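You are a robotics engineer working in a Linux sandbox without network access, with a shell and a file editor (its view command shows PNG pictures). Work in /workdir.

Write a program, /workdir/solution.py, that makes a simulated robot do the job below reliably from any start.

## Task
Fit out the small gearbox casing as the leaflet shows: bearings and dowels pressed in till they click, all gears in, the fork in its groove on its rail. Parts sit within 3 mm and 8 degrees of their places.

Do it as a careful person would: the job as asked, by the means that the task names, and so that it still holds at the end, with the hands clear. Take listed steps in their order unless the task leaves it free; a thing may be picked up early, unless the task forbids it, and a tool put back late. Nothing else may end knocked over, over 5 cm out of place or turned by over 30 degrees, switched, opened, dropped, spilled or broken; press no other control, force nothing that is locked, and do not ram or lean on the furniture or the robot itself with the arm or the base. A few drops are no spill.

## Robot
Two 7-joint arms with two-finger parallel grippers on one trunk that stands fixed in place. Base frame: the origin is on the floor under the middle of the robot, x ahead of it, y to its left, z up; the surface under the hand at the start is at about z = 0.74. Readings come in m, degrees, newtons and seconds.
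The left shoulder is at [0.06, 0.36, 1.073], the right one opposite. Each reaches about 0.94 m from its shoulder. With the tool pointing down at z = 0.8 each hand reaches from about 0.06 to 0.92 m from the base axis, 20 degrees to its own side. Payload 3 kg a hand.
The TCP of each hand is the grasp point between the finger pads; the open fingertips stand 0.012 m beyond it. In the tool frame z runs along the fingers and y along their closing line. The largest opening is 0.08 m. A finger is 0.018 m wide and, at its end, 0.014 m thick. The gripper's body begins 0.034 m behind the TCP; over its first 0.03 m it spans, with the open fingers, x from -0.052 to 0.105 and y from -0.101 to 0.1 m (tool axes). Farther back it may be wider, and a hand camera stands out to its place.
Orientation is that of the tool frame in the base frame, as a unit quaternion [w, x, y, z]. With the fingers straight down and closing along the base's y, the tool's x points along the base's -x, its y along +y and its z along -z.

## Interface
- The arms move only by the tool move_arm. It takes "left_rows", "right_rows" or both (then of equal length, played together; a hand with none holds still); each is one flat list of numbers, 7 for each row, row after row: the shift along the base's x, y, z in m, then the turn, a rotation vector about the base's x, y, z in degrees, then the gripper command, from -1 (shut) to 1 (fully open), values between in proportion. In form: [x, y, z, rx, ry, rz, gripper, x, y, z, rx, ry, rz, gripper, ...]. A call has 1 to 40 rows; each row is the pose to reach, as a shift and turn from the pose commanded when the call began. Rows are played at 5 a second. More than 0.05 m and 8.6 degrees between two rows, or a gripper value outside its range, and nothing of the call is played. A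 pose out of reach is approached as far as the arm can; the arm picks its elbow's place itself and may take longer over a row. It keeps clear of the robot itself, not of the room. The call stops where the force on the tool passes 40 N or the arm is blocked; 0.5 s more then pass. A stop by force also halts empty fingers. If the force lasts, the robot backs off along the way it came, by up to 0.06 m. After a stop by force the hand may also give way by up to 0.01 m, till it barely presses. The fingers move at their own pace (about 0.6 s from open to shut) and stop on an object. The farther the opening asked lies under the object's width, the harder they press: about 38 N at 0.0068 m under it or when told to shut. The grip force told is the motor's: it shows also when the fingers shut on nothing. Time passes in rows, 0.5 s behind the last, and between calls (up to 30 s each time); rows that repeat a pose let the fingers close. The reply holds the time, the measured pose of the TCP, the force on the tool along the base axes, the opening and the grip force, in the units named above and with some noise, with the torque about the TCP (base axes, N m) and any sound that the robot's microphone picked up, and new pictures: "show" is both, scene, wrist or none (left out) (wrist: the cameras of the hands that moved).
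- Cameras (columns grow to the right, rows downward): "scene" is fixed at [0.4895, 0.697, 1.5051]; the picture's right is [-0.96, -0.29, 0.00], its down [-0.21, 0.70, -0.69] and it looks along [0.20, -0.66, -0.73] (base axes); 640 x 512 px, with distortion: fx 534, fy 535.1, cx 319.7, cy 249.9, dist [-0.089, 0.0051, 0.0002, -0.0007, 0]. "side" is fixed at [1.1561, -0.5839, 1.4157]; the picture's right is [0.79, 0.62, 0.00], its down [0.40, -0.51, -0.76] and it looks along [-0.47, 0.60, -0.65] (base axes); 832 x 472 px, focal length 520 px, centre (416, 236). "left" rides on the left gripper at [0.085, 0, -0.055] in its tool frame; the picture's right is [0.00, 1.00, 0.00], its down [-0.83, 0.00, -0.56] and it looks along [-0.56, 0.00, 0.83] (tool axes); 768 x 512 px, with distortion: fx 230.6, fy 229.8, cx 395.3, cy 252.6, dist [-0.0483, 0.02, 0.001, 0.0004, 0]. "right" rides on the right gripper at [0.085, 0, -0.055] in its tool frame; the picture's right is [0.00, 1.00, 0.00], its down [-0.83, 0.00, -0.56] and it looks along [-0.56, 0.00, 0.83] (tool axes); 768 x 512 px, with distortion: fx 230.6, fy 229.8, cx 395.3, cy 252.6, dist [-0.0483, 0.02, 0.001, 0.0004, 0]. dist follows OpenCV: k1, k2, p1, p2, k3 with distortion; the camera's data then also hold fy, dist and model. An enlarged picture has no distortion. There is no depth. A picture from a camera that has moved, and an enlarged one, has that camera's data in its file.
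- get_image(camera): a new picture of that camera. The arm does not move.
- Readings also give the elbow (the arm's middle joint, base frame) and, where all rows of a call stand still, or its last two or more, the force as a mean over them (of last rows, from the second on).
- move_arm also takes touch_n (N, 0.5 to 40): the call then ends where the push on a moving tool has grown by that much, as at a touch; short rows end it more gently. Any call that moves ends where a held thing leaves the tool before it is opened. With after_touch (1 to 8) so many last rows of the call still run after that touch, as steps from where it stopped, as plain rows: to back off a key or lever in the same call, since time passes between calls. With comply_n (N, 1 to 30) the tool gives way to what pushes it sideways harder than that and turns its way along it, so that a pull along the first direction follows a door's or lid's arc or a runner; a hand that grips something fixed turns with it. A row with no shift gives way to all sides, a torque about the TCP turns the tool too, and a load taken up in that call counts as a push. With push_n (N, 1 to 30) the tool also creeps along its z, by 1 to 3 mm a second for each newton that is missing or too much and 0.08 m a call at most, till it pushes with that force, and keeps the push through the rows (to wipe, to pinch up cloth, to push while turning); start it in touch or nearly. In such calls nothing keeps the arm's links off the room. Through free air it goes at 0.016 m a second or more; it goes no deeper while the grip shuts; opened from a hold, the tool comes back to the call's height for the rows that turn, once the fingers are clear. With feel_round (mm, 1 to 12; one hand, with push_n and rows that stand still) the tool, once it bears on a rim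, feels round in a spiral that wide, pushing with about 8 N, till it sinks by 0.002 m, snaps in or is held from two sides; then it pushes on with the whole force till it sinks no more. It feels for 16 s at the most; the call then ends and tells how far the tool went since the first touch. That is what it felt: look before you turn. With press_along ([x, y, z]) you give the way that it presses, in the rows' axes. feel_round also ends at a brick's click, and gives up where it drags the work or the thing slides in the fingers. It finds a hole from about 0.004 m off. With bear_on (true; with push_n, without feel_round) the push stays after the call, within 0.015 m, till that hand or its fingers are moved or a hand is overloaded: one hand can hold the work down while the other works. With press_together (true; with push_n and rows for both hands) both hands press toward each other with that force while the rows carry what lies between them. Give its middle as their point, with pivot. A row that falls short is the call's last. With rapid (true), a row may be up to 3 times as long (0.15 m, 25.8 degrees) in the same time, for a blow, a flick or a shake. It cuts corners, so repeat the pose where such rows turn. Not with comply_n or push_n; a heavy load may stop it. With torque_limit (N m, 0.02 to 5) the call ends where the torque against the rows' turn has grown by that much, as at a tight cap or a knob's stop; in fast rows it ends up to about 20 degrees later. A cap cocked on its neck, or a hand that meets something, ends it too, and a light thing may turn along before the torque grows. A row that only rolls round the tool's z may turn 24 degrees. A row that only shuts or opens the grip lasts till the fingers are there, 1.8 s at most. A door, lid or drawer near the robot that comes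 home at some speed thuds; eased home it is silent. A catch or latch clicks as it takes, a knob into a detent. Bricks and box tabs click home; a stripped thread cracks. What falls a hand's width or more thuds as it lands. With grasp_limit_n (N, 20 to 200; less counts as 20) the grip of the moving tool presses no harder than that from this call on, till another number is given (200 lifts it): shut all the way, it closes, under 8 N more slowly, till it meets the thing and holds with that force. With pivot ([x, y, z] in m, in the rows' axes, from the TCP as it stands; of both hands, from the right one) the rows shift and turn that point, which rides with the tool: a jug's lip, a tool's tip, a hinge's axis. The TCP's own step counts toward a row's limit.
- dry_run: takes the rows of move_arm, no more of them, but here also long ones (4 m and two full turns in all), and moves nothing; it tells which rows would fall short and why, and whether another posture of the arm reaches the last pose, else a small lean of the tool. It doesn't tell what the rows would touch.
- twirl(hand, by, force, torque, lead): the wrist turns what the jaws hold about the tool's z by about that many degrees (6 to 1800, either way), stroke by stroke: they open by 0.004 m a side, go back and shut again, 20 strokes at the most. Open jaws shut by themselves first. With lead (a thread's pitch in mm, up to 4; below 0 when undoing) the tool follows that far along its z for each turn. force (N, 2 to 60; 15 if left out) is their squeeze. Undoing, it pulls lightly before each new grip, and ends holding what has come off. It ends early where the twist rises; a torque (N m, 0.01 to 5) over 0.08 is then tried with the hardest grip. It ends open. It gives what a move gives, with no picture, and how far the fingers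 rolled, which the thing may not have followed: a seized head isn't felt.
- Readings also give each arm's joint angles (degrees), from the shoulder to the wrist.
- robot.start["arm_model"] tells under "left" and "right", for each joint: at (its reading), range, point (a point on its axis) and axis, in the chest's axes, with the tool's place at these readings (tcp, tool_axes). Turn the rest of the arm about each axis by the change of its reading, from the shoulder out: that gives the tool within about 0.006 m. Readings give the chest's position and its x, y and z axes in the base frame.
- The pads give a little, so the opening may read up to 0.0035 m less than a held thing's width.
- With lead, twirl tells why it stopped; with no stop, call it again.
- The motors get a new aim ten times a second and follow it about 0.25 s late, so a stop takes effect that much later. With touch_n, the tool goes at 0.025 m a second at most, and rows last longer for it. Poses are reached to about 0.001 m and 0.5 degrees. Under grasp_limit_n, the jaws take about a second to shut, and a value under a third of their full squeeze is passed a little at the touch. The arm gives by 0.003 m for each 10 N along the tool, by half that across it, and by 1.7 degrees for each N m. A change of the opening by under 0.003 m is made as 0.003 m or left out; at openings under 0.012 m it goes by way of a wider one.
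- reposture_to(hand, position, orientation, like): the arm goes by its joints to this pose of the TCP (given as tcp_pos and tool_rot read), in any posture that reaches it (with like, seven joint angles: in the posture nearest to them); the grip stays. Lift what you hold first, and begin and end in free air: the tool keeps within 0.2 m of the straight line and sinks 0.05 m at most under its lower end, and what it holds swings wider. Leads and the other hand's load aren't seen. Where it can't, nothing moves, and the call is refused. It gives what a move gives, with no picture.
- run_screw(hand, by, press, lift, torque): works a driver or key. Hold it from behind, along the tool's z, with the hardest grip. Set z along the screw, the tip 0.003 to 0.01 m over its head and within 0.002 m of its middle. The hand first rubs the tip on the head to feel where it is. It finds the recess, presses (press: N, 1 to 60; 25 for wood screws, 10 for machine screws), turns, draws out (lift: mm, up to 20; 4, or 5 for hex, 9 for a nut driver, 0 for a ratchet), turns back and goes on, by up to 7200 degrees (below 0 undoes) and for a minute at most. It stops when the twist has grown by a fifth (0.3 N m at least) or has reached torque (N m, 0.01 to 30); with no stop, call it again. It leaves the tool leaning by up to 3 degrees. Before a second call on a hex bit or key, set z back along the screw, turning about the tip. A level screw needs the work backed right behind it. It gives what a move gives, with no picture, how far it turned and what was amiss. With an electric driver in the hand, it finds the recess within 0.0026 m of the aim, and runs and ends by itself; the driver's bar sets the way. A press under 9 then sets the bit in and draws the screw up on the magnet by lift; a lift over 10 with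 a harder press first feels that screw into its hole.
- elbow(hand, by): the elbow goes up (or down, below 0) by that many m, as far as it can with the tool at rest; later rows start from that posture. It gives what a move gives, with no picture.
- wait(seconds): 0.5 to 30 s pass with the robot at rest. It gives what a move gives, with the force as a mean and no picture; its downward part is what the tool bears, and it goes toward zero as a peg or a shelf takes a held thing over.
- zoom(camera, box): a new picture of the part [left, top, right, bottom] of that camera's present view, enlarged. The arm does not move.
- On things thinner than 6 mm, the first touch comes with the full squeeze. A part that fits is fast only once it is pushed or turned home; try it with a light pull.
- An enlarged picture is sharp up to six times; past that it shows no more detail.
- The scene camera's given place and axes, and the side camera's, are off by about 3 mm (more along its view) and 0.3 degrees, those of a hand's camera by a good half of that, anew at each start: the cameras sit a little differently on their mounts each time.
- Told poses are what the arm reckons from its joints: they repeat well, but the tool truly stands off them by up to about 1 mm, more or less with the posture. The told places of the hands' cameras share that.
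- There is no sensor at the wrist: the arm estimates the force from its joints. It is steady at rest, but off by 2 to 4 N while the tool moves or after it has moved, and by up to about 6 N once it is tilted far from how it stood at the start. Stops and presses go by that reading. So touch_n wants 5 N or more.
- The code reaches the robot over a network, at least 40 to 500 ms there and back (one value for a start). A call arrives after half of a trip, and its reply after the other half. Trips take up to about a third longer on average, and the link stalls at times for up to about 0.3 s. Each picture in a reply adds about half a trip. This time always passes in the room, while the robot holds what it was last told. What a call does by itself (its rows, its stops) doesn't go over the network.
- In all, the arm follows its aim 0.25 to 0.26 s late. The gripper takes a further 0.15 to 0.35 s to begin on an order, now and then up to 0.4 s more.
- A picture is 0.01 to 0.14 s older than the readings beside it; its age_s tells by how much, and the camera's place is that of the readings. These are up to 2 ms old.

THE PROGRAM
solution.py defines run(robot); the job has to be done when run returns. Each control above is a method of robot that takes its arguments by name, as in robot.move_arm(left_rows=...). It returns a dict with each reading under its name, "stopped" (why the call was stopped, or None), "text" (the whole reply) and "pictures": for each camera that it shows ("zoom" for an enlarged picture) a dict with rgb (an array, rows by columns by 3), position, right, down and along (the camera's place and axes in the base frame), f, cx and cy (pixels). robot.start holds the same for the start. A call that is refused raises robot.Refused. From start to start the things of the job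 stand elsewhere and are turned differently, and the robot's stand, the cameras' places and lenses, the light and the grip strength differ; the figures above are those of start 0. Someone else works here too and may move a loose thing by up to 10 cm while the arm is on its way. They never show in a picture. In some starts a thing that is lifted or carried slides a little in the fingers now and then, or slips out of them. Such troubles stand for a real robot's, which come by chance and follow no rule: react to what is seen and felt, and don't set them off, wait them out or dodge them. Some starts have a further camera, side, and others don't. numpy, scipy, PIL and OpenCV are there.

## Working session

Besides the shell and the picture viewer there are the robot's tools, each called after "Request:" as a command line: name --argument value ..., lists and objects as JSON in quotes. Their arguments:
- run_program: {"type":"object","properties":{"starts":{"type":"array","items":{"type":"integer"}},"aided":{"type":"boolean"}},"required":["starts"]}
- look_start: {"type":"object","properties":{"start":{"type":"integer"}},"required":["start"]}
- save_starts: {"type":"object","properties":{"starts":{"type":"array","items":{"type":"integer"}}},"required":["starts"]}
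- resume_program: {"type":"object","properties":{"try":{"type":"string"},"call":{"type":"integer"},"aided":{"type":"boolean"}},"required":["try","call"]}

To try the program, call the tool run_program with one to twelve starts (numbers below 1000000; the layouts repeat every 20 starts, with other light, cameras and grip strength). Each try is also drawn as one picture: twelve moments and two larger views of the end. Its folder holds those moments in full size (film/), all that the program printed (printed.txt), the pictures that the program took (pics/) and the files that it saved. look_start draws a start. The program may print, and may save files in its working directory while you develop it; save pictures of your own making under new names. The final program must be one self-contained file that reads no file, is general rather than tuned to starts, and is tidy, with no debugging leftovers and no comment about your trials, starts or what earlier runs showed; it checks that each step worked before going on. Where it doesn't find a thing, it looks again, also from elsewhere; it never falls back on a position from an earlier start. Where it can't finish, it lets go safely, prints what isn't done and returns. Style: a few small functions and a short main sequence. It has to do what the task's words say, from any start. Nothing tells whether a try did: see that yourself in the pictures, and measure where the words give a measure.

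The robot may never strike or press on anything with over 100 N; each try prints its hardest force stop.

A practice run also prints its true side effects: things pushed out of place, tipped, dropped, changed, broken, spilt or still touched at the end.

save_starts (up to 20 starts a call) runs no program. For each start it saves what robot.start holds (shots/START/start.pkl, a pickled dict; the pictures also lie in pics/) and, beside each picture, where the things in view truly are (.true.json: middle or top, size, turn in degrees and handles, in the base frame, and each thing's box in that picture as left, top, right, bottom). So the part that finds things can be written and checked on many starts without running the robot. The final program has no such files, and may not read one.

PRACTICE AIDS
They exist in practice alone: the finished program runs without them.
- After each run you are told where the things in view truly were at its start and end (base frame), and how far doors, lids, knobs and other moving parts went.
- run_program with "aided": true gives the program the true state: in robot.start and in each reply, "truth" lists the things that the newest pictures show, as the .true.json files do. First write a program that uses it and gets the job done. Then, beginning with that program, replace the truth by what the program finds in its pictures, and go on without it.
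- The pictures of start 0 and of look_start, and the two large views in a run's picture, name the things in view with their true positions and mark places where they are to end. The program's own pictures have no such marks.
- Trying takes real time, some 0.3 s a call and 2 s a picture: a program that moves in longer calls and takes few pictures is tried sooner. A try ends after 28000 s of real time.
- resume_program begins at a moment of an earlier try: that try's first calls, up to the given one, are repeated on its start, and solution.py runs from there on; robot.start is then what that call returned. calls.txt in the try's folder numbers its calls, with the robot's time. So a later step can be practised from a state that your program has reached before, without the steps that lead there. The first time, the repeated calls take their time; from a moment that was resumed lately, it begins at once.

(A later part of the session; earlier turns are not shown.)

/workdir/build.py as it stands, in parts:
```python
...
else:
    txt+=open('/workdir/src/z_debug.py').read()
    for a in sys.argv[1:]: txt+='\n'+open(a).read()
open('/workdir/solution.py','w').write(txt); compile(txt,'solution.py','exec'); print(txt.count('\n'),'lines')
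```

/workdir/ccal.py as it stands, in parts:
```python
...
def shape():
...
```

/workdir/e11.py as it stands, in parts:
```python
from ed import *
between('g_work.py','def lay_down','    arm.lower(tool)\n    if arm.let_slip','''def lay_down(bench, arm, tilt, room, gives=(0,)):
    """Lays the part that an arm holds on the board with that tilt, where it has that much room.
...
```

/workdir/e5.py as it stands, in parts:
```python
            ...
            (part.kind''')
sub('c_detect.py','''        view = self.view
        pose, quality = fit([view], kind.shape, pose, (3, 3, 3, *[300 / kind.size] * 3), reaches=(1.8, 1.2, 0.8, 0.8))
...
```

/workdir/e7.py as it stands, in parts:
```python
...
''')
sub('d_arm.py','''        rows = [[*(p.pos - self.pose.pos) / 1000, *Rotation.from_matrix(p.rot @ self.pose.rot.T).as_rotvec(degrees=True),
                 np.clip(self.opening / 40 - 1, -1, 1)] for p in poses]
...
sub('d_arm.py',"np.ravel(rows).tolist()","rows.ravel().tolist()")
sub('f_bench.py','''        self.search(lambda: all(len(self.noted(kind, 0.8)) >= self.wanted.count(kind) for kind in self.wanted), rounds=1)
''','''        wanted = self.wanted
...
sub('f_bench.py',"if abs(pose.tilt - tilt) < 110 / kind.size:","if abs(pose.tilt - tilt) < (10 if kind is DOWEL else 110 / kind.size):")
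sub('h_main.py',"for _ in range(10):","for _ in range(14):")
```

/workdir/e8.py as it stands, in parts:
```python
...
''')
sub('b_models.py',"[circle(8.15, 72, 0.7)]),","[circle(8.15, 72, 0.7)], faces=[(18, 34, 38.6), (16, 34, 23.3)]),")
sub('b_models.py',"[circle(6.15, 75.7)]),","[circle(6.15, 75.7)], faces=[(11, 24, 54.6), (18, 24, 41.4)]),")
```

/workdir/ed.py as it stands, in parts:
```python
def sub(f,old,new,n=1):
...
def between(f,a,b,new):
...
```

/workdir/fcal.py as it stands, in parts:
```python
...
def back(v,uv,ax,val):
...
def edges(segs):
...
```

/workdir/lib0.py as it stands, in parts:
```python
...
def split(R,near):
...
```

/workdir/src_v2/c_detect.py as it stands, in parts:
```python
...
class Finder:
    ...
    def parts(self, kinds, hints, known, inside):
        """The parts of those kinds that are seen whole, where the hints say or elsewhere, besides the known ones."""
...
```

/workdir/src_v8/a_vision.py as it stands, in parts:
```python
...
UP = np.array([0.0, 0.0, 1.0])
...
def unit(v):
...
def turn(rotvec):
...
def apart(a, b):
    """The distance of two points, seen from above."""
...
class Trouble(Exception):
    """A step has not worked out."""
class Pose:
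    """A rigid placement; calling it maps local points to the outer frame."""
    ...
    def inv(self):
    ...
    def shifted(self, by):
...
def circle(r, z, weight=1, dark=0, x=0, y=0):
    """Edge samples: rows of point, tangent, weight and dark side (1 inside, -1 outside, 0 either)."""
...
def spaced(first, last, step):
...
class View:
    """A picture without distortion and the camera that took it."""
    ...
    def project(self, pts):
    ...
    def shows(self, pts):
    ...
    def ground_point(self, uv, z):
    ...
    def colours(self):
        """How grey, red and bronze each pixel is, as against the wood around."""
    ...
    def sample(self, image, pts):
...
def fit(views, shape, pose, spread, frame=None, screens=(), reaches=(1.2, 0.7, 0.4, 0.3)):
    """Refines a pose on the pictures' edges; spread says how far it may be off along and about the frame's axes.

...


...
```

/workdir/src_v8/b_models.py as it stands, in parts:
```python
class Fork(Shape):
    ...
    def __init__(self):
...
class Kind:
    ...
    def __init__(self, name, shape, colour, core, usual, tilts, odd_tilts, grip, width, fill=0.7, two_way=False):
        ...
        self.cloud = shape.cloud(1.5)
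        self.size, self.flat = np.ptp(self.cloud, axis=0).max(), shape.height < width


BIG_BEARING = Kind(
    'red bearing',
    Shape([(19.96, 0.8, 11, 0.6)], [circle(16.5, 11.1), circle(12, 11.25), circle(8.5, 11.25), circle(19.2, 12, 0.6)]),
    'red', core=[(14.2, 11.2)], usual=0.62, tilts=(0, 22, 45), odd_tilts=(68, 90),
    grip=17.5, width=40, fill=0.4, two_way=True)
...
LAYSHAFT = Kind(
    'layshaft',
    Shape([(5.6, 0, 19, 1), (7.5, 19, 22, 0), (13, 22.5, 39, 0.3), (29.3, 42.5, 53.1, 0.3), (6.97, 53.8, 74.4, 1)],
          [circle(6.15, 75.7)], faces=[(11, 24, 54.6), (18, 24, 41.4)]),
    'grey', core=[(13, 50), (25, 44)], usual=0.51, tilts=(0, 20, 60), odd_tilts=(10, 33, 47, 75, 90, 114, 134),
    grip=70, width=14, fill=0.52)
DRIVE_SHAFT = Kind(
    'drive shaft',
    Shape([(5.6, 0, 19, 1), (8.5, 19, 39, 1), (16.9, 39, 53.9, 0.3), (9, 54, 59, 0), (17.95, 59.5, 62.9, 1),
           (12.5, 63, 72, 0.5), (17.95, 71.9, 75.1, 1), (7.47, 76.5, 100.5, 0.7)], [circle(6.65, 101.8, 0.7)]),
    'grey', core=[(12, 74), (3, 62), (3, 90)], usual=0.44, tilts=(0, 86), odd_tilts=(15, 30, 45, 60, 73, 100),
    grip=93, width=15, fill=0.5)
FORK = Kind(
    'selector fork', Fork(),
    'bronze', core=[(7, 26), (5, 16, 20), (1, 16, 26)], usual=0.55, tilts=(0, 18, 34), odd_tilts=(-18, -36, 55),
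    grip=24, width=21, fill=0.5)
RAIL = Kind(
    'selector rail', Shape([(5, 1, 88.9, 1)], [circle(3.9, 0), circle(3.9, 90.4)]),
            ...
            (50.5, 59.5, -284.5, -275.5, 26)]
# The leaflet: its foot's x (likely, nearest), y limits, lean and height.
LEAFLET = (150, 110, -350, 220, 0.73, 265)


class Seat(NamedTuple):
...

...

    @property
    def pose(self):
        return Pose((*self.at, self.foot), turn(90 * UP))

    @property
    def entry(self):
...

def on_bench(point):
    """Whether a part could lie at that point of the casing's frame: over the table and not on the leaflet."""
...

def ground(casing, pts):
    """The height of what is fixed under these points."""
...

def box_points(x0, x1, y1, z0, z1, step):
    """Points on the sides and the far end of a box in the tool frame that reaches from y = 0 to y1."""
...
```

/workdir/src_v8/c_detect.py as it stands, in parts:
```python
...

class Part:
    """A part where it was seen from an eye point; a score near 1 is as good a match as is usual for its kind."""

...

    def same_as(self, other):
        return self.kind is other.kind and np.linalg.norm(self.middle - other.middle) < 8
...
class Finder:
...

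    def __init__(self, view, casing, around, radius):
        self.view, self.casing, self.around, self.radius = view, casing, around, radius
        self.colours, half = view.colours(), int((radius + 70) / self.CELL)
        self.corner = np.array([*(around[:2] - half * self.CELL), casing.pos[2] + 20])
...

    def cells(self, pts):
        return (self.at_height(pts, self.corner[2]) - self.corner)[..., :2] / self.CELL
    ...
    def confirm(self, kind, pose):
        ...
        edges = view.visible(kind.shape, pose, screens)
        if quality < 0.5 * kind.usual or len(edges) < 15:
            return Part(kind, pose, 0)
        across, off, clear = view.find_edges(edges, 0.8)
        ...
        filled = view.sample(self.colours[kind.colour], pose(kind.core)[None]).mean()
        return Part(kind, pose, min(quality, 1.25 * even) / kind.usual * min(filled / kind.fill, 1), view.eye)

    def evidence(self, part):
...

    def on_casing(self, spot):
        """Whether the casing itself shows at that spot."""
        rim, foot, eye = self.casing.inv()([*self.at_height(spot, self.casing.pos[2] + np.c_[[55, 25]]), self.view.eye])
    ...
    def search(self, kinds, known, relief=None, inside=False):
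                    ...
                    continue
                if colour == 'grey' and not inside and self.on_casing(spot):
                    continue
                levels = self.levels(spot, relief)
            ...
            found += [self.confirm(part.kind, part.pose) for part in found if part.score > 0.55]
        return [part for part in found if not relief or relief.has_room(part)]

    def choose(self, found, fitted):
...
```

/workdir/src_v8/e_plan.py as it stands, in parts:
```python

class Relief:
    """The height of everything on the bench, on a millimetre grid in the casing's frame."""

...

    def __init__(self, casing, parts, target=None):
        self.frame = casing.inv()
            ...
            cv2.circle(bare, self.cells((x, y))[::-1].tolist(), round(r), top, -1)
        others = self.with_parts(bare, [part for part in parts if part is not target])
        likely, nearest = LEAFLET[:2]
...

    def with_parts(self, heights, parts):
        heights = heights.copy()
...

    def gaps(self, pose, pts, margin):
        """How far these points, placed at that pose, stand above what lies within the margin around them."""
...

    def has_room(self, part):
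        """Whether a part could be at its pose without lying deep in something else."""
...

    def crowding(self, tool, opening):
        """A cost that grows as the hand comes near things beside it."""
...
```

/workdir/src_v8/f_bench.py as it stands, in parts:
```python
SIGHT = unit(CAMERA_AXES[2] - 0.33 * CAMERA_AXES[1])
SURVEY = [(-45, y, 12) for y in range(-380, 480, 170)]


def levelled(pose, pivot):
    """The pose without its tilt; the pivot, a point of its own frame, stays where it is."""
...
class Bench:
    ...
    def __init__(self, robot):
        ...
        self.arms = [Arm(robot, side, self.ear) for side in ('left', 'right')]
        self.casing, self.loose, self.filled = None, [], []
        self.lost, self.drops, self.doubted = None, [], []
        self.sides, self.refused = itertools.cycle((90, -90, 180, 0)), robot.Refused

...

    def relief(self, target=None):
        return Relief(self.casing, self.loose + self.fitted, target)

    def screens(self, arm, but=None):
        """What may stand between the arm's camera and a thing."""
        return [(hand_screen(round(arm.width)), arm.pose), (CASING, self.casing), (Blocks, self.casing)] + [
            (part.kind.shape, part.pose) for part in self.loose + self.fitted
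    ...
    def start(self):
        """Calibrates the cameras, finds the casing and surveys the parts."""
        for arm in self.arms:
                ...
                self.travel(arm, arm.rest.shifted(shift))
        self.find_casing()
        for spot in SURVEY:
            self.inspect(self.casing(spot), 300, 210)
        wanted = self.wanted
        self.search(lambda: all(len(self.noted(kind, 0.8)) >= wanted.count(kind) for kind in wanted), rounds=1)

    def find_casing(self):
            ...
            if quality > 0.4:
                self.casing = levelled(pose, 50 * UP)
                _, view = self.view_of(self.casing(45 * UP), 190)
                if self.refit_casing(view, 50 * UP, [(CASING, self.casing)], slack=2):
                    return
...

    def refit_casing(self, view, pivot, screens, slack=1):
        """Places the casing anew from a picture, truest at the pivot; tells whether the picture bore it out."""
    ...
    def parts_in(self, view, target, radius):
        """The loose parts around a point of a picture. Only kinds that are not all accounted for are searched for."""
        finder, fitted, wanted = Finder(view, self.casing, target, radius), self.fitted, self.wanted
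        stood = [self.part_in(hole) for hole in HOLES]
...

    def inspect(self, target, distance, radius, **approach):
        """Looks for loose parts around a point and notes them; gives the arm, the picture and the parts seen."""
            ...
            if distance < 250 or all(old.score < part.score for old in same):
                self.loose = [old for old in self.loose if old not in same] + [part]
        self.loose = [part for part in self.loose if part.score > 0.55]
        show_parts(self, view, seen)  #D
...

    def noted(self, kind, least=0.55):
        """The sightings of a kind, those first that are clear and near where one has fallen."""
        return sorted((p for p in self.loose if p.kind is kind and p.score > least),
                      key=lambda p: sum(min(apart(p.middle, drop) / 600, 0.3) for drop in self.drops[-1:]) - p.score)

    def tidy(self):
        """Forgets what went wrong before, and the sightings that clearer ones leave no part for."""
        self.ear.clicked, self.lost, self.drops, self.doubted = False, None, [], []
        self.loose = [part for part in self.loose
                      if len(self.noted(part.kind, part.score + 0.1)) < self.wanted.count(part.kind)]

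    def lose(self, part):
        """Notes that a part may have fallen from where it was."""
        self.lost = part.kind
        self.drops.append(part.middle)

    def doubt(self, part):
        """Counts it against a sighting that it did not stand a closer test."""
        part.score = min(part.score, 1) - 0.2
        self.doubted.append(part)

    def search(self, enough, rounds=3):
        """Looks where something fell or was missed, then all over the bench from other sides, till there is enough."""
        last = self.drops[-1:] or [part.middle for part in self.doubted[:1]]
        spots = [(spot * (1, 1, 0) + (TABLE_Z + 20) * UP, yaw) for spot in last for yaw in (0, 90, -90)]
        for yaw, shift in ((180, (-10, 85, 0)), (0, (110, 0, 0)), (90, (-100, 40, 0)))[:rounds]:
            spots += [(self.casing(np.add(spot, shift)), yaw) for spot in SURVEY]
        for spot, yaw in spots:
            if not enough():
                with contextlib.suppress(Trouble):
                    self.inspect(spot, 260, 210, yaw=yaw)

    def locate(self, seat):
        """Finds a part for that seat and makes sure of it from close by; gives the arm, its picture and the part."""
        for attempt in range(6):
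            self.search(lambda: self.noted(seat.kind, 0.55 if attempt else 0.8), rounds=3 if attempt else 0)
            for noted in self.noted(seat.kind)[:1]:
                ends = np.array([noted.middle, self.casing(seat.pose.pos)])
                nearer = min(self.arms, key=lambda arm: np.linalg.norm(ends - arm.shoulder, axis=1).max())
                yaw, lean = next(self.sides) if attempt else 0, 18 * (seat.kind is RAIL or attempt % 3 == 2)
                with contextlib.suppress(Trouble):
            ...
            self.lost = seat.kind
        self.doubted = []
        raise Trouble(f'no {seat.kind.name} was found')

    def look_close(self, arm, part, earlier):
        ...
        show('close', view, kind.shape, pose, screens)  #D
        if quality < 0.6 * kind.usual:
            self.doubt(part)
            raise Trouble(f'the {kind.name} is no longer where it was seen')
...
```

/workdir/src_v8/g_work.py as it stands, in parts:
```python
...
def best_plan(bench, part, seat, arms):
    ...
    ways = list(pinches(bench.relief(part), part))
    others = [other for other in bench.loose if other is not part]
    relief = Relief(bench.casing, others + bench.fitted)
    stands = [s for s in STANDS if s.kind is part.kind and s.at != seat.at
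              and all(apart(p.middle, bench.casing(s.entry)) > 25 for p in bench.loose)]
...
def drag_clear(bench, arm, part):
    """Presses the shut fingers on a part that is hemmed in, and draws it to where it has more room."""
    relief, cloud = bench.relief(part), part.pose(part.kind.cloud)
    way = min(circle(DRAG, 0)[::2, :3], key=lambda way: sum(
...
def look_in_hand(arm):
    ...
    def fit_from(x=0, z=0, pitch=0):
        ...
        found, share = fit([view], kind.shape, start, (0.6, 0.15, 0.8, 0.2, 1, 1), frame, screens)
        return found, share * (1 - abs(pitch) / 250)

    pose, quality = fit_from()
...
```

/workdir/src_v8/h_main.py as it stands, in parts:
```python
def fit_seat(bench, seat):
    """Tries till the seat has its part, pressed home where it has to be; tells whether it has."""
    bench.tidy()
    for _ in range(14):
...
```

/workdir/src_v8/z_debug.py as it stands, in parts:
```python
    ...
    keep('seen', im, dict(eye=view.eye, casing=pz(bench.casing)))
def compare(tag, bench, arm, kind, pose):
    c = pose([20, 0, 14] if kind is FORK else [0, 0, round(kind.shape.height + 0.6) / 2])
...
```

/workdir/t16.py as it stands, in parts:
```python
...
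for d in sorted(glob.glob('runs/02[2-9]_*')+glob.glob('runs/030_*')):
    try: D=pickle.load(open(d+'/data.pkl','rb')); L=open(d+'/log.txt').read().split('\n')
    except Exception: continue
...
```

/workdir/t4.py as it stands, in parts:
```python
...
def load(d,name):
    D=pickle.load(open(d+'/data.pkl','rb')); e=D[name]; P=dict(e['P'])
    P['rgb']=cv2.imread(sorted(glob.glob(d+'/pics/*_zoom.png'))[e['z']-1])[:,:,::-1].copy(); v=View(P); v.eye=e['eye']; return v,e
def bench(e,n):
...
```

View /workdir/m1.png

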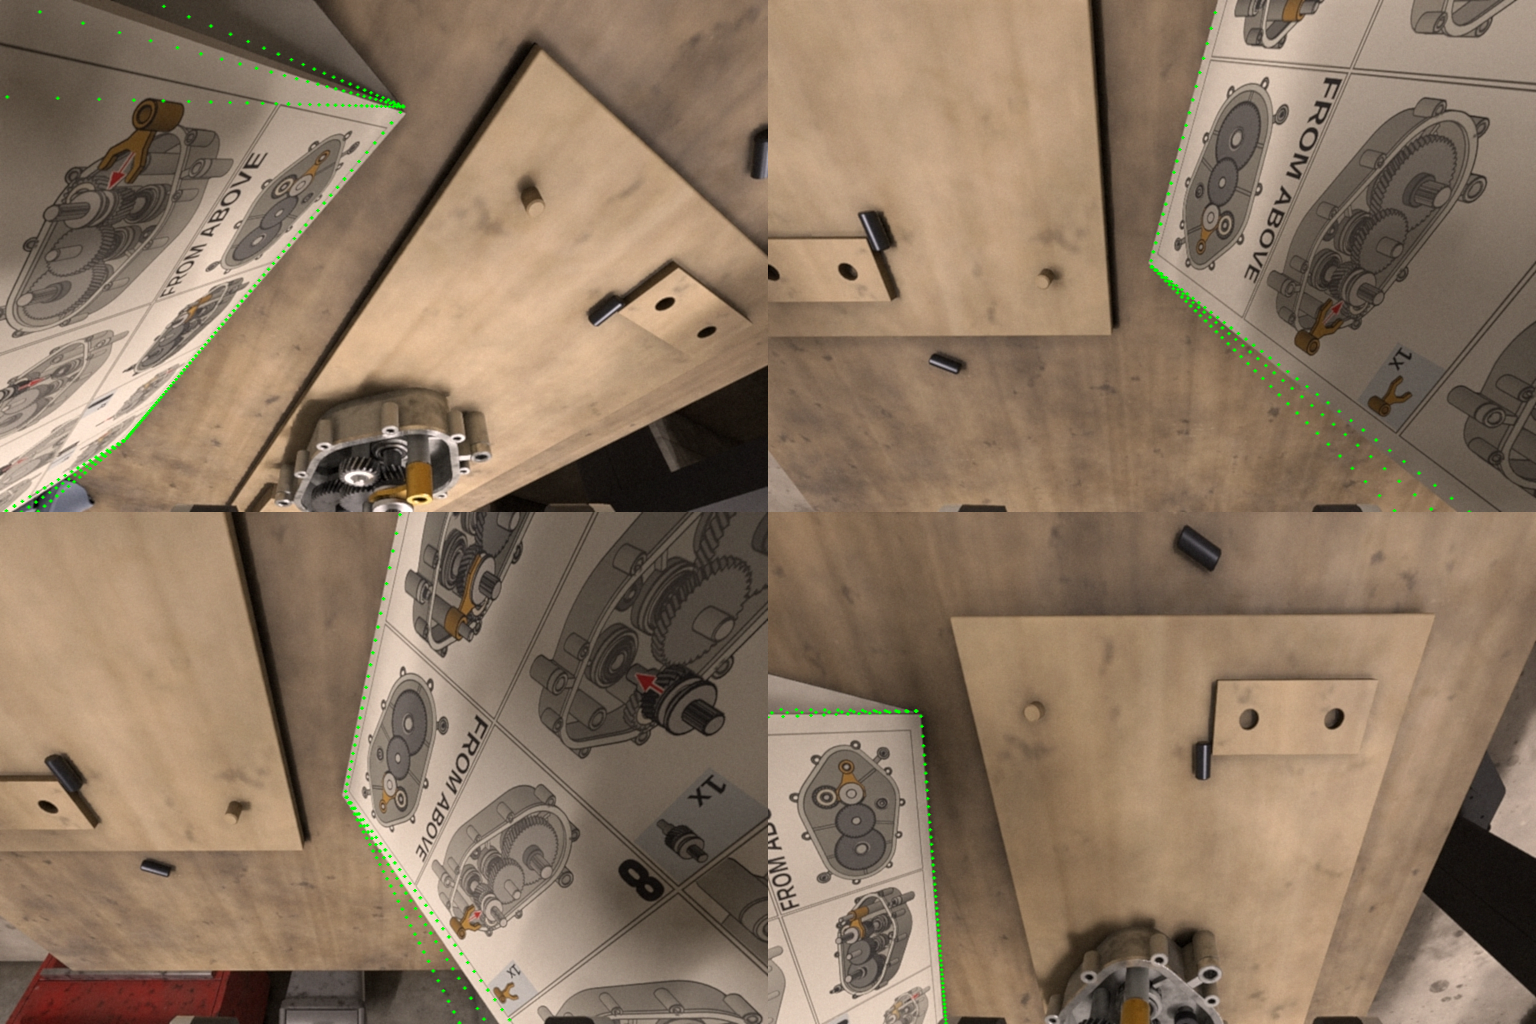

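```bash
cd /workdir && nproc && cat ed.py && cat > e12.py <<'E'
from ed import *
# models
sub('b_models.py','''# The leaflet: its foot's x (likely, nearest), y limits, lean and height.
LEAFLET = (150, 110, -350, 220, 0.73, 265)
''','')
between('b_models.py','def on_bench(point):','def ground(','''def on_table(point):
    """Whether that point of the casing's frame is over the table."""
    x0, x1, y0, y1 = TABLE
    return x0 < point[0] < x1 and y0 < point[1] < y1


''')
sub('b_models.py','''def box_points(''','''class Leaflet:
    """The leaflet on its stand, as a wedge. Its frame lies under the middle of its front edge, with x to the back."""

    DEPTH, HALF, TOP, LEAN = 193, 210, 265, 0.57

    @classmethod
    def cloud(cls):
        x, y = np.mgrid[0:cls.DEPTH:1.5, -cls.HALF:cls.HALF:1.5].reshape(2, -1)
        return np.c_[x, y, np.minimum(x / cls.LEAN + 3, cls.TOP)]

    @classmethod
    def hides(cls, pts, eye):
        x, y, z = (pts + np.linspace(0, 1, 30)[:, None, None] ** 2 * (eye - pts)).T
        return ((cls.LEAN * z + 3 < x) & (x < cls.DEPTH) & (np.abs(y) < cls.HALF) & (z < cls.TOP)).any(1)

    @classmethod
    def border(cls, inward):
        """Points along the front edge and up the sides of its face, that far in from them."""
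        front = [(inward * cls.LEAN, y, inward) for y in spaced(10 - cls.HALF, cls.HALF - 10, 20)]
        sides = [(z * cls.LEAN, k * (cls.HALF - inward), z) for z in range(10, 70, 10) for k in (1, -1)]
        return np.array(front + sides)


def box_points(''')
sub('b_models.py','''        self.size, self.flat = np.ptp(self.cloud, axis=0).max(), shape.height < width
''','''        self.size, self.flat = np.ptp(self.cloud, axis=0).max(), shape.height < width

    def likeness(self, quality, pose, view):
        """A fit's quality as against the usual. Less is asked of a shaft seen from the side: it mirrors the wood."""
        sideways = 1 - (unit(pose(self.core.mean(0)) - view.eye) @ pose.axis) ** 2
        return quality / self.usual / (1 - 0.22 * sideways * (self in (LAYSHAFT, DRIVE_SHAFT)))
''')
# detect
sub('c_detect.py','''class Part:
''','''def find_leaflet(view, casing):
    """The pose behind the casing at which the leaflet's border is best seen as grey against the wood."""
    grey, tries = view.colours()['grey'], []
    shifts = np.mgrid[100:270:2.5, -220:100:4, 0:1].reshape(3, -1).T @ casing.rot.T
    for yaw in range(-26, 27):
        pose = casing * Pose(rot=turn(yaw * UP))
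        inner, outer = (view.sample(grey, shifts[:, None] + pose(Leaflet.border(inward))) for inward in (3, -3))
        scores = (inner - outer).mean(1)
        tries.append((pose.shifted(shifts[scores.argmax()]), scores.max()))
    return max(tries, key=by_quality)


class Part:
''')
sub('c_detect.py','''    def __init__(self, view, casing, around, radius):
        self.view, self.casing, self.around, self.radius = view, casing, around, radius
''','''    def __init__(self, view, casing, leaflet, around, radius):
        self.view, self.casing, self.leaflet, self.around, self.radius = view, casing, leaflet, around, radius
''')
sub('c_detect.py','''        if quality < 0.5 * kind.usual or len(edges) < 15:
''','''        if kind.likeness(quality, pose, view) < 0.5 or len(edges) < 15 or self.on_leaflet(edges[:, :3]):
''')
sub('c_detect.py','''        return Part(kind, pose, min(quality, 1.25 * even) / kind.usual * min(filled / kind.fill, 1), view.eye)
''','''        score = kind.likeness(min(quality, 1.25 * even), pose, view) * min(filled / kind.fill, 1)
        mere_circle = kind in (RAIL, DOWEL) and pose.tilt > 12 and abs(unit(pose.pos - view.eye) @ pose.axis) > 0.96
        return Part(kind, pose, score * (0.6 if mere_circle else 1), view.eye)
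''')
sub('c_detect.py','''    def on_casing(self, spot):
''','''    def on_leaflet(self, pts):
        """Whether the leaflet shows where many of these points would."""
        return Leaflet.hides(self.leaflet.inv()(pts), self.leaflet.inv()(self.view.eye)).mean() > 0.3

    def on_casing(self, spot):
''')
sub('c_detect.py','''                if colour == 'grey' and not inside and self.on_casing(spot):
''','''                if self.on_leaflet(self.at_height(spot, self.casing.pos[2] + np.c_[[50]])):
                    continue
                if colour == 'grey' and not inside and self.on_casing(spot):
''')
sub('c_detect.py','''        return [part for part in found if not relief or relief.has_room(part)]
''','''        return found
''')
sub('c_detect.py','on_bench(','on_table(')
# relief
sub('d_arm.py','def __init__(self, casing, parts, target=None):','def __init__(self, casing, leaflet, parts, target=None):')
between('d_arm.py','        others = self.with_parts(bare','    def cells(self','''        others = self.heaped(bare, [leaflet(Leaflet.cloud())] + [part.cloud for part in parts if part is not target])
        self.maps = {1: widened(self.heaped(others, [target.cloud] if target else []), 1),
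                     3: widened(others, 3), 8: widened(others, 8)}

''')
between('d_arm.py','    def with_parts(self','    def gaps(self','''    def heaped(self, heights, clouds):
        heights = heights.copy()
        for pts in map(self.frame, clouds):
            np.maximum.at(heights, tuple(self.cells(pts).T), pts[:, 2].astype(np.float32))
        return heights

''')
sub('d_arm.py','''class Relief:
''','''def widened(heights, margin):
    return cv2.dilate(heights, cv2.getStructuringElement(cv2.MORPH_ELLIPSE, (2 * margin + 1,) * 2))


class Relief:
''')
between('d_arm.py','    def has_room(self','    def crowding(','''    def chance(self, part):
        """1 if a part could rest at its pose, less if it would tip over, and 0 if it would lie deep in something."""
        cloud = part.cloud
        touching = cloud[self.gaps(Pose(), cloud, 3) < 6] - cloud.mean(0)
        steady = (touching @ circle(1, 0)[:, :3].T > -4).any(0).all()
        return (np.mean(self.gaps(Pose(), cloud, 1) < -8) < 0.2) * (1 if steady else 0.75)

''')
sub('c_detect.py','''    def same_as(self, other):''','''    @property
    def cloud(self):
        return self.pose(self.kind.cloud)

    def same_as(self, other):''')
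sub('g_work.py','''    others = [other for other in bench.loose if other is not part]
    relief = Relief(bench.casing, others + bench.fitted)
''','''    relief = bench.relief_with([other for other in bench.loose if other is not part])
''')
sub('g_work.py','bench.relief(part), part.pose(part.kind.cloud)','bench.relief(part), part.cloud')
# bench
sub('f_bench.py','''SURVEY = [(-45, y, 12) for y in range(-380, 480, 170)]
''','''SURVEY = [(-45, y, 12) for y in range(-380, 480, 170)]
TOUR = [(np.add(spot, shift), yaw) for yaw, shift in ((180, (-10, 85, 0)), (0, (110, 0, 0)), (90, (-100, 40, 0)))
        for spot in SURVEY]
''')
sub('f_bench.py','''        self.casing, self.loose, self.filled = None, [], []
        self.lost, self.drops, self.doubted = None, [], []
''','''        self.casing, self.leaflet, self.loose, self.filled = None, None, [], []
        self.lost, self.drops, self.doubted = None, [], []
        self.nearby, self.tour = iter(()), itertools.cycle(TOUR)
''')
sub('f_bench.py','''    def relief(self, target=None):
        return Relief(self.casing, self.loose + self.fitted, target)
''','''    def relief(self, target=None):
        return self.relief_with(self.loose, target)

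    def relief_with(self, loose, target=None):
        return Relief(self.casing, self.leaflet, loose + self.fitted, target)
''')
sub('f_bench.py','''        """Calibrates the cameras, finds the casing and surveys the parts."""''','''        """Calibrates the cameras, finds the casing and the leaflet, and surveys the parts."""''')
sub('f_bench.py','''        self.find_casing()
''','''        self.find_casing()
        self.find_leaflet()
''')
sub('f_bench.py','''        wanted = self.wanted
        self.search(lambda: all(len(self.noted(kind, 0.8)) >= wanted.count(kind) for kind in wanted), rounds=1)
''','''        self.search(self.wanted, itertools.islice(self.tour, len(SURVEY)))
''')
sub('f_bench.py','''                self.casing = levelled(pose, 50 * UP)
''','''                self.casing = levelled(pose, 50 * UP)
                self.leaflet = self.casing * Pose((150, -65, 0))
''')
sub('f_bench.py','''    def refit_casing(''','''    def find_leaflet(self):
        for y in (-60, -160, 40):
            pose, quality = find_leaflet(self.view_of(self.casing((90, y, 0)), 340)[1], self.casing)
            note('leaflet', (self.casing.inv() * pose).pos, pose.yaw, quality)  #D
            show_leaflet(self, pose)  #D
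            if quality > 0.45:
                self.leaflet = pose
                return

    def refit_casing(''')
between('f_bench.py','        finder, fitted, wanted = Finder(','    def inspect(','''        finder, fitted, wanted = Finder(view, self.casing, self.leaflet, target, radius), self.fitted, self.wanted
        stood = [self.part_in(hole) for hole in HOLES]
        found = finder.again(hint for hint in self.loose + stood if hint.kind in wanted)
        sure = [p.kind for p in found + [p for p in self.loose if not view.shows(p.middle)] if p.score > 0.85]
        missing = {kind for kind in wanted if sure.count(kind) < wanted.count(kind)}
        found += finder.search(missing - {self.lost}, fitted + found)
        relief = self.relief_with([part for part in self.loose if part.kind is not self.lost and part.score > 0.85])
        if self.lost in missing:
            inside = any(in_casing(self.casing.inv()(drop.middle), 45) for drop in self.drops)
            found += finder.search([self.lost], fitted + found, relief, inside)
        for part in found:
            borne_out = any(part.same_as(old) and np.linalg.norm(old.eye - view.eye) > 50 for old in self.loose)
            part.score *= relief.chance(part) if part.kind is self.lost else 1
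            part.score += 0.1 * (borne_out - sum(map(part.same_as, self.doubted)))
        return finder.choose(found, fitted)

''')
sub('f_bench.py','''                self.loose = [old for old in self.loose if old not in same] + [part]
''','''                part.score = max(p.score for p in [part, *same] if p.same_as(part))
                self.loose = [old for old in self.loose if old not in same] + [part]
''')
between('f_bench.py','    def noted(self','            for noted in self.noted(seat.kind)[:1]:','''    def noted(self, kind, least=0.55):
        """The sightings of a kind, those first that are clear and near where one has fallen."""
        def rank(part):
            return sum(min(apart(part.middle, drop.middle) / 600, 0.3) for drop in self.drops[-1:]) - part.score

        return sorted((part for part in self.loose if part.kind is kind and part.score > least), key=rank)

    def turn_to(self, kind):
        """Forgets what went wrong with other kinds, and the sightings that clearer ones leave no part for."""
        self.ear.clicked, self.doubted, self.nearby = False, [], iter(())
        self.drops = [drop for drop in self.drops if drop.kind is kind]
        self.lost = kind if self.drops else None
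        self.loose = [part for part in self.loose
                      if len(self.noted(part.kind, part.score + 0.1)) < self.wanted.count(part.kind)]

    def look_next_at(self, part):
        x, y, _ = self.casing.inv()(part.middle)
        self.nearby = iter([((x, y, 20), yaw) for yaw in (0, 90, -90)])

    def lose(self, part):
        """Notes that a part may have fallen from where it was."""
        self.lost = part.kind
        self.drops.append(Part(part.kind, part.pose))
        self.look_next_at(part)

    def doubt(self, part):
        """Counts it against a sighting that it did not stand a closer test."""
        if not self.doubted and not self.drops:
            self.look_next_at(part)
        part.score = min(part.score, 1) - 0.2
        self.doubted.append(part)

    def search(self, kinds, places):
        """Takes places in the casing's frame, each with a yaw, and looks there till these kinds are accounted for."""
        while any(len(self.noted(k, 0.8)) < self.wanted.count(k) for k in kinds) and (place := next(places, None)):
            with contextlib.suppress(Trouble):
                self.inspect(self.casing(place[0]), 260, 210, yaw=place[1])

    def locate(self, seat):
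        """Finds a part for that seat and makes sure of it from close by; gives the arm, its picture and the part."""
        for attempt in range(6):
            self.search([seat.kind], self.nearby)
            if attempt or len(self.doubted) > 1:
                self.search([seat.kind], itertools.islice(self.tour, len(SURVEY)))
''')
sub('f_bench.py','''        self.doubted = []
        raise Trouble(f'no {''','''        self.doubted = []
        self.lose(self.part_in(seat))
        raise Trouble(f'no {''')
sub('f_bench.py','''        if quality < 0.6 * kind.usual:
            self.doubt(part)''','''        if kind.likeness(quality, pose, view) < 0.6:
            self.doubt(part)''')
sub('h_main.py','bench.tidy()','bench.turn_to(seat.kind)')
sub('z_debug.py','def compare(','''def show_leaflet(bench, pose):
    v = View(DBG['pic']); T = [t for t in DBG['truth'] if 'leaf' in t['name']]
    for t in T:
        P = Pose(np.array(t['centre']) * 1000 * (1, 1, 0) + 740 * UP, turn((t['yaw'] + 90) * UP)) * Pose((-96.5, 0, 0))
        note('leaflet est-true', pose.pos - P.pos, pose.yaw - P.yaw)
    keep('leaflet', overlay(v, pose(Leaflet.border(0))), dict(eye=v.eye, casing=pz(bench.casing)))
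def compare(''')
E
python e12.py && python build.py && grep -n '.\{121,\}' src/[a-h]_*.py | grep -v '#D$'; grep -n "\.drops\|LEAFLET\|Relief(" src/[a-h]_*.py
```

```text
2
def sub(f,old,new,n=1):
    f='src/'+f; s=open(f).read(); assert old in s,(f,old); open(f,'w').write(s.replace(old,new) if n==0 else s.replace(old,new,n))
def between(f,a,b,new):
    f='src/'+f; s=open(f).read(); i=s.index(a); j=s.index(b,i) if b else len(s); open(f,'w').write(s[:i]+new+s[j:])
src/e_plan.py:19:        likely, nearest = LEAFLET[:2]
src/e_plan.py:35:        y0, y1, lean, top = LEAFLET[2:]
src/f_bench.py:30:        self.lost, self.drops, self.doubted = None, [], []
src/f_bench.py:45:        return Relief(self.casing, self.loose + self.fitted, target)
src/f_bench.py:156:            inside = any(in_casing(self.casing.inv()(drop), 45) for drop in self.drops)
src/f_bench.py:157:            found += finder.search([self.lost], fitted + found, Relief(self.casing, fitted), inside)
src/f_bench.py:181:                      key=lambda p: sum(min(apart(p.middle, drop) / 600, 0.3) for drop in self.drops[-1:]) - p.score)
src/f_bench.py:185:        self.ear.clicked, self.lost, self.drops, self.doubted = False, None, [], []
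src/f_bench.py:192:        self.drops.append(part.middle)
src/f_bench.py:201:        last = self.drops[-1:] or [part.middle for part in self.doubted[:1]]
src/g_work.py:11:    relief = Relief(bench.casing, others + bench.fitted)Traceback (most recent call last):
  File "/workdir/e12.py", line 91, in <module>
    sub('d_arm.py','def __init__(self, casing, parts, target=None):','def __init__(self, casing, leaflet, parts, target=None):')
    ~~~^^^^^^^^^^^^^^^^^^^^^^^^^^^^^^^^^^^^^^^^^^^^^^^^^^^^^^^^^^^^^^^^^^^^^^^^^^^^^^^^^^^^^^^^^^^^^^^^^^^^^^^^^^^^^^^^^^^^^^^^^
  File "/workdir/ed.py", line 2, in sub
    f='src/'+f; s=open(f).read(); assert old in s,(f,old); open(f,'w').write(s.replace(old,new) if n==0 else s.replace(old,new,n))
                                         ^^^^^^^^
AssertionError: ('src/d_arm.py', 'def __init__(self, casing, parts, target=None):')
```

```bash
cd /workdir && rm -r src && cp -r src_v8 src && sed -i "s/'d_arm.py'/'e_plan.py'/" e12.py && python e12.py && python build.py && grep -n '.\{121,\}' src/[a-h]_*.py | grep -v '#D$'; grep -n "\.drops\|LEAFLET\|Relief(" src/[a-h]_*.py
export OMP_NUM_THREADS=1 OPENBLAS_NUM_THREADS=1; cat > t18.py <<'E'
from t4 import *
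def true_leaflet(D,e=None):
    T=[t for x in ([e] if e else [])+list(D.values()) for t in x['truth'] if 'leaf' in t['name']][0]
    return Pose(np.array(T['centre'])*1000*(1,1,0)+740*UP,turn((T['yaw']+90)*UP))*Pose((-96.5,0,0))
if __name__=='__main__':
  for d in sorted(glob.glob('runs/029_*')+glob.glob('runs/030_*')):
    D=pickle.load(open(d+'/data.pkl','rb')); L=true_leaflet(D); out=d[5:]
    for n in list(D)[2:5]:
        v,e=load(d,n); t=time.time(); c=Pose(*e['casing']); p,q=find_leaflet(v,c)
        out+=' | q %.2f shown %.2f d %s yaw %.0f'%(q,v.shows(L(Leaflet.border(0))).mean(),(L.inv()*p).pos[:2].round(),p.yaw-L.yaw)
    print(out,'%.1fs'%(time.time()-t))
E
python t18.py
```

```text
1983 lines
src/f_bench.py:32:        self.lost, self.drops, self.doubted = None, [], []
src/f_bench.py:51:        return Relief(self.casing, self.leaflet, loose + self.fitted, target)
src/f_bench.py:173:            inside = any(in_casing(self.casing.inv()(drop.middle), 45) for drop in self.drops)
src/f_bench.py:200:            return sum(min(apart(part.middle, drop.middle) / 600, 0.3) for drop in self.drops[-1:]) - part.score
src/f_bench.py:207:        self.drops = [drop for drop in self.drops if drop.kind is kind]
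src/f_bench.py:208:        self.lost = kind if self.drops else None
src/f_bench.py:219:        self.drops.append(Part(part.kind, part.pose))
src/f_bench.py:224:        if not self.doubted and not self.drops:
029_start164 | q 0.57 shown 0.88 d [ 5. -3.] yaw 1 | q 0.60 shown 0.88 d [ 2. -3.] yaw 1 | q 0.51 shown 0.64 d [4. 9.] yaw 1 1.1s
029_start165 | q 0.42 shown 0.48 d [  2. 104.] yaw -0 | q 0.45 shown 0.61 d [ 0. -2.] yaw -0 | q 0.41 shown 0.55 d [ 2. -2.] yaw -1 1.2s
029_start168 | q 0.54 shown 0.79 d [ 7. -2.] yaw 0 | q 0.68 shown 0.79 d [ 4. -3.] yaw -1 | q 0.52 shown 0.55 d [8. 2.] yaw 0 1.2s
029_start170 | q 0.44 shown 0.64 d [ 8. -1.] yaw 0 | q 0.53 shown 0.64 d [ 8. -1.] yaw -1 | q 0.42 shown 0.45 d [  9. -92.] yaw 1 1.2s
029_start171 | q 0.48 shown 0.76 d [ 6. -2.] yaw 1 | q 0.46 shown 0.76 d [ 6. 39.] yaw 1 | q 0.49 shown 0.79 d [ 1. -3.] yaw -0 1.2s
029_start172 | q 0.54 shown 0.82 d [ 7. -1.] yaw 1 | q 0.50 shown 0.82 d [ 6. -5.] yaw -0 | q 0.51 shown 0.64 d [4. 3.] yaw -0 1.1s
029_start174 | q 0.61 shown 0.73 d [3. 1.] yaw 1 | q 0.51 shown 0.70 d [  3. -63.] yaw 0 | q 0.61 shown 0.73 d [ 3. -3.] yaw 0 1.1s
029_start175 | q 0.42 shown 0.61 d [5. 5.] yaw -1 | q 0.41 shown 0.61 d [  6. -41.] yaw 0 | q 0.44 shown 0.58 d [4. 1.] yaw -1 1.1s
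029_start176 | q 0.59 shown 0.70 d [6. 2.] yaw 0 | q 0.53 shown 0.70 d [ 7. -2.] yaw 0 | q 0.57 shown 0.70 d [9. 3.] yaw 0 1.0s
029_start185 | q 0.40 shown 0.55 d [  8. 110.] yaw -0 | q 0.45 shown 0.61 d [  8. 106.] yaw 1 | q 0.34 shown 0.58 d [-0. -3.] yaw -3 1.1s
029_start205 | q 0.45 shown 0.52 d [ 4. 97.] yaw 0 | q 0.48 shown 0.58 d [ 7. -1.] yaw 1 | q 0.45 shown 0.58 d [ 2. -0.] yaw -2 1.0s
029_start225 | q 0.44 shown 0.55 d [ 4. 94.] yaw -0 | q 0.50 shown 0.58 d [7. 3.] yaw 1 | q 0.44 shown 0.58 d [1. 0.] yaw -1 1.1s
030_start181 | q 0.65 shown 0.73 d [ 9. -2.] yaw -0 | q 0.55 shown 0.73 d [7. 2.] yaw -0 | q 0.56 shown 0.73 d [ 7. -2.] yaw -0 1.1s
030_start183 | q 0.53 shown 0.94 d [ 4. -0.] yaw 1 | q 0.53 shown 1.00 d [ 1. -0.] yaw -0 | q 0.52 shown 0.76 d [4. 8.] yaw -1 1.0s
030_start184 | q 0.61 shown 0.88 d [ 9. -2.] yaw 1 | q 0.62 shown 0.88 d [ 4. -2.] yaw 1 | q 0.57 shown 0.64 d [ 7. -2.] yaw 1 1.0s
030_start186 | q 0.68 shown 0.67 d [5. 0.] yaw 0 | q 0.65 shown 0.76 d [3. 0.] yaw 0 | q 0.68 shown 0.79 d [3. 0.] yaw -1 1.0s
030_start187 | q 0.49 shown 0.82 d [6. 2.] yaw 0 | q 0.68 shown 0.82 d [3. 1.] yaw 0 | q 0.60 shown 0.61 d [7. 7.] yaw 0 1.0s
030_start189 | q 0.67 shown 0.79 d [3. 4.] yaw -0 | q 0.44 shown 0.79 d [1. 0.] yaw -0 | q 0.48 shown 0.73 d [3. 8.] yaw 1 1.0s
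030_start191 | q 0.55 shown 0.76 d [ 3. -2.] yaw -0 | q 0.53 shown 0.79 d [ 1. 34.] yaw 1 | q 0.61 shown 0.79 d [ 5. -2.] yaw 1 1.1s
030_start194 | q 0.62 shown 0.70 d [ 2. -2.] yaw 1 | q 0.53 shown 0.70 d [4. 2.] yaw 1 | q 0.60 shown 0.70 d [ 4. -2.] yaw -0 1.0s
030_start197 | q 0.62 shown 0.73 d [5. 0.] yaw 0 | q 0.54 shown 0.73 d [ 6. 41.] yaw 1 | q 0.64 shown 0.76 d [7. 5.] yaw 0 1.1s
030_start245 | q 0.42 shown 0.55 d [  8. 106.] yaw 0 | q 0.44 shown 0.58 d [7. 4.] yaw 0 | q 0.38 shown 0.61 d [6. 1.] yaw 0 1.0s
030_start265 | q 0.45 shown 0.55 d [2. 6.] yaw 0 | q 0.54 shown 0.64 d [4. 2.] yaw 1 | q 0.40 shown 0.55 d [ 1. -2.] yaw -1 1.1s
030_start285 | q 0.38 shown 0.52 d [  6. 108.] yaw 0 | q 0.38 shown 0.55 d [10.  1.] yaw 1 | q 0.39 shown 0.55 d [5. 2.] yaw -1 1.1s
```

```bash
cd /workdir && python - <<'E'
from ed import *
sub('b_models.py','''        return np.array(front + sides)
''','''        return np.array(front + sides) + (cls.MARGIN, 0, 0)
''')
sub('b_models.py','DEPTH, HALF, TOP, LEAN = 193, 210, 265, 0.57','DEPTH, HALF, TOP, LEAN, MARGIN = 193, 210, 265, 0.57, 5')
sub('b_models.py','(cls.LEAN * z + 3 < x)','(cls.LEAN * z + cls.MARGIN < x)')
sub('b_models.py','''as a wedge. Its frame lies under the middle of its front edge, with x to the back."""''','''as a wedge. Its frame lies before the middle of its front edge, with x to the back."""''')
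E
python build.py; export OMP_NUM_THREADS=1 OPENBLAS_NUM_THREADS=1; cat > t19.py <<'E'
"""Finder in lost mode, old (sol_v8) against new: python t19.py old|new"""
import os,sys,glob,pickle,time,cv2,re,numpy as np,importlib,random
sys.path.insert(0,'/workdir'); os.chdir('/tmp'); new=sys.argv[1]!='old'; S=importlib.import_module('solution' if new else 'sol_v8'); os.chdir('/workdir')
globals().update({k:v for k,v in vars(S).items() if not k.startswith('__')}); cv2.setNumThreads(1)
def load(d,D,name):
    e=D[name]; P=dict(e['P']); P['rgb']=cv2.imread(sorted(glob.glob(d+'/pics/*_zoom.png'))[e['z']-1])[:,:,::-1].copy(); v=View(P); v.eye=e['eye']; return v,e
def true_leaflet(D,e):
    T=[t for x in [e]+list(D.values()) for t in x['truth'] if 'leaf' in t['name']][0]
    return Pose(np.array(T['centre'])*1000*(1,1,0)+740*UP,turn((T['yaw']+90)*UP))*Pose((-97.5,0,0))
random.seed(1); jobs=[]
for d in sorted(glob.glob('runs/02[4-9]_*')+glob.glob('runs/030_*')):
    if not os.path.exists(d+'/data.pkl'): continue
    n=0; lost=False; own=[]
    for l in open(d+'/log.txt'):
        if '=====' in l:
            m=[s.name for s in JOB].index(l.split('===== ')[1].strip()); lost=(m==n and own and True); n=m; own=own if lost else [1]
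        if ' pic ' in l and '_seen' in l and lost: jobs.append((d,l.split()[2],n))
by={}
for j in jobs: by.setdefault((j[0],j[2]),[]).append(j)
jobs=[j for v in by.values() for j in (v if len(v)<=14 else sorted(random.sample(v,14)))]
print(len(jobs),'pictures'); R=[]; last=None
for d,name,n in jobs:
    if d!=last: D=pickle.load(open(d+'/data.pkl','rb')); last=d
    v,e=load(d,D,name); k=JOB[n].kind
    if not e['truth']: continue
    b=Bench.__new__(Bench); b.casing=Pose(*e['casing']); b.leaflet=true_leaflet(D,e); b.loose,b.filled,b.doubted,b.lost=[],JOB[:n],[],k
    b.drops=[b.part_in(JOB[n])] if new else [b.part_in(JOB[n]).middle]
    t=time.process_time(); target=v.eye+(v.ground_point((384,256),760)-v.eye); seen=[p for p in b.parts_in(v,target,210) if p.kind is k]; t=time.process_time()-t
    T=[x for x in e['truth'] if x['name']==TRUE_NAME[k.name] and all(np.linalg.norm(f.pose([0,0,k.shape.height/2])-np.array(x['centre'])*1000)>6 for f in b.fitted if f.kind is k)]
    res=[]
    for p in seen:
        c=p.pose([20,0,14] if k is FORK else [0,0,k.shape.height/2])
        ok=[x for x in T if np.linalg.norm(c-np.array(x['centre'])*1000)<12 and min(abs(x['tilt']-p.pose.tilt),abs(180-x['tilt']-p.pose.tilt) if k.two_way else 99)<(35 if k is DOWEL else 20)]
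        res.append((bool(ok),round(float(p.score),2),b.casing.inv()(p.middle).round().tolist(),round(p.pose.tilt),v.project(p.middle).tolist()))
    R.append((d,name,k.name,t,res))
pickle.dump(R,open('t19_%s.pkl'%sys.argv[1],'wb'))
E
cat > t20.py <<'E'
import pickle,numpy as np,sys
A,B=[pickle.load(open('t19_%s.pkl'%w,'rb')) for w in sys.argv[1:3]]
for k in sorted({r[2] for r in A}):
    out='%-17s n%3d'%(k,sum(r[2]==k for r in A))
    for R in (A,B):
        x=[y for r in R if r[2]==k for y in r[4]]; h=[y[1] for y in x if y[0]]; f=[y[1] for y in x if not y[0]]
        out+=' | hit %3d (>.8 %3d) false %3d (>.8 %2d, >.95 %2d) %.1fs'%(len(h),sum(s>.8 for s in h),len(f),sum(s>.8 for s in f),sum(s>.95 for s in f),np.mean([r[3] for r in R if r[2]==k]))
    print(out)
for a,b in zip(A,B):
    ha,hb=[sorted(y[1] for y in r[4] if y[0]) for r in (a,b)]
    if len(hb)<len(ha) or (ha and min(hb)<min(ha)-.1 and len(ha)==len(hb)): print('worse',a[0][5:],a[1],a[2],[y[1:4] for y in a[4] if y[0]],hb)
for b in B:
    for y in b[4]:
        if not y[0] and y[1]>.8: print('false',b[0][5:],b[1],b[2],y[1:4])
E
(python t19.py old > o1.txt 2>&1 &); time python t19.py new; cat o1.txt
```

```text
1983 lines
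Still running in the background as job /tmp/bash_jobs.1000/75201b86620d (pid 10761).
```

```bash
cd /workdir && cat /tmp/bash_jobs.1000/75201b86620d/stdout; ps aux | grep t19 | head -3; cat o1.txt
```

```text
1983 lines
agent    10991  0.0  0.0   4320  2608 ?        S    10:44   0:00 grep t19
```

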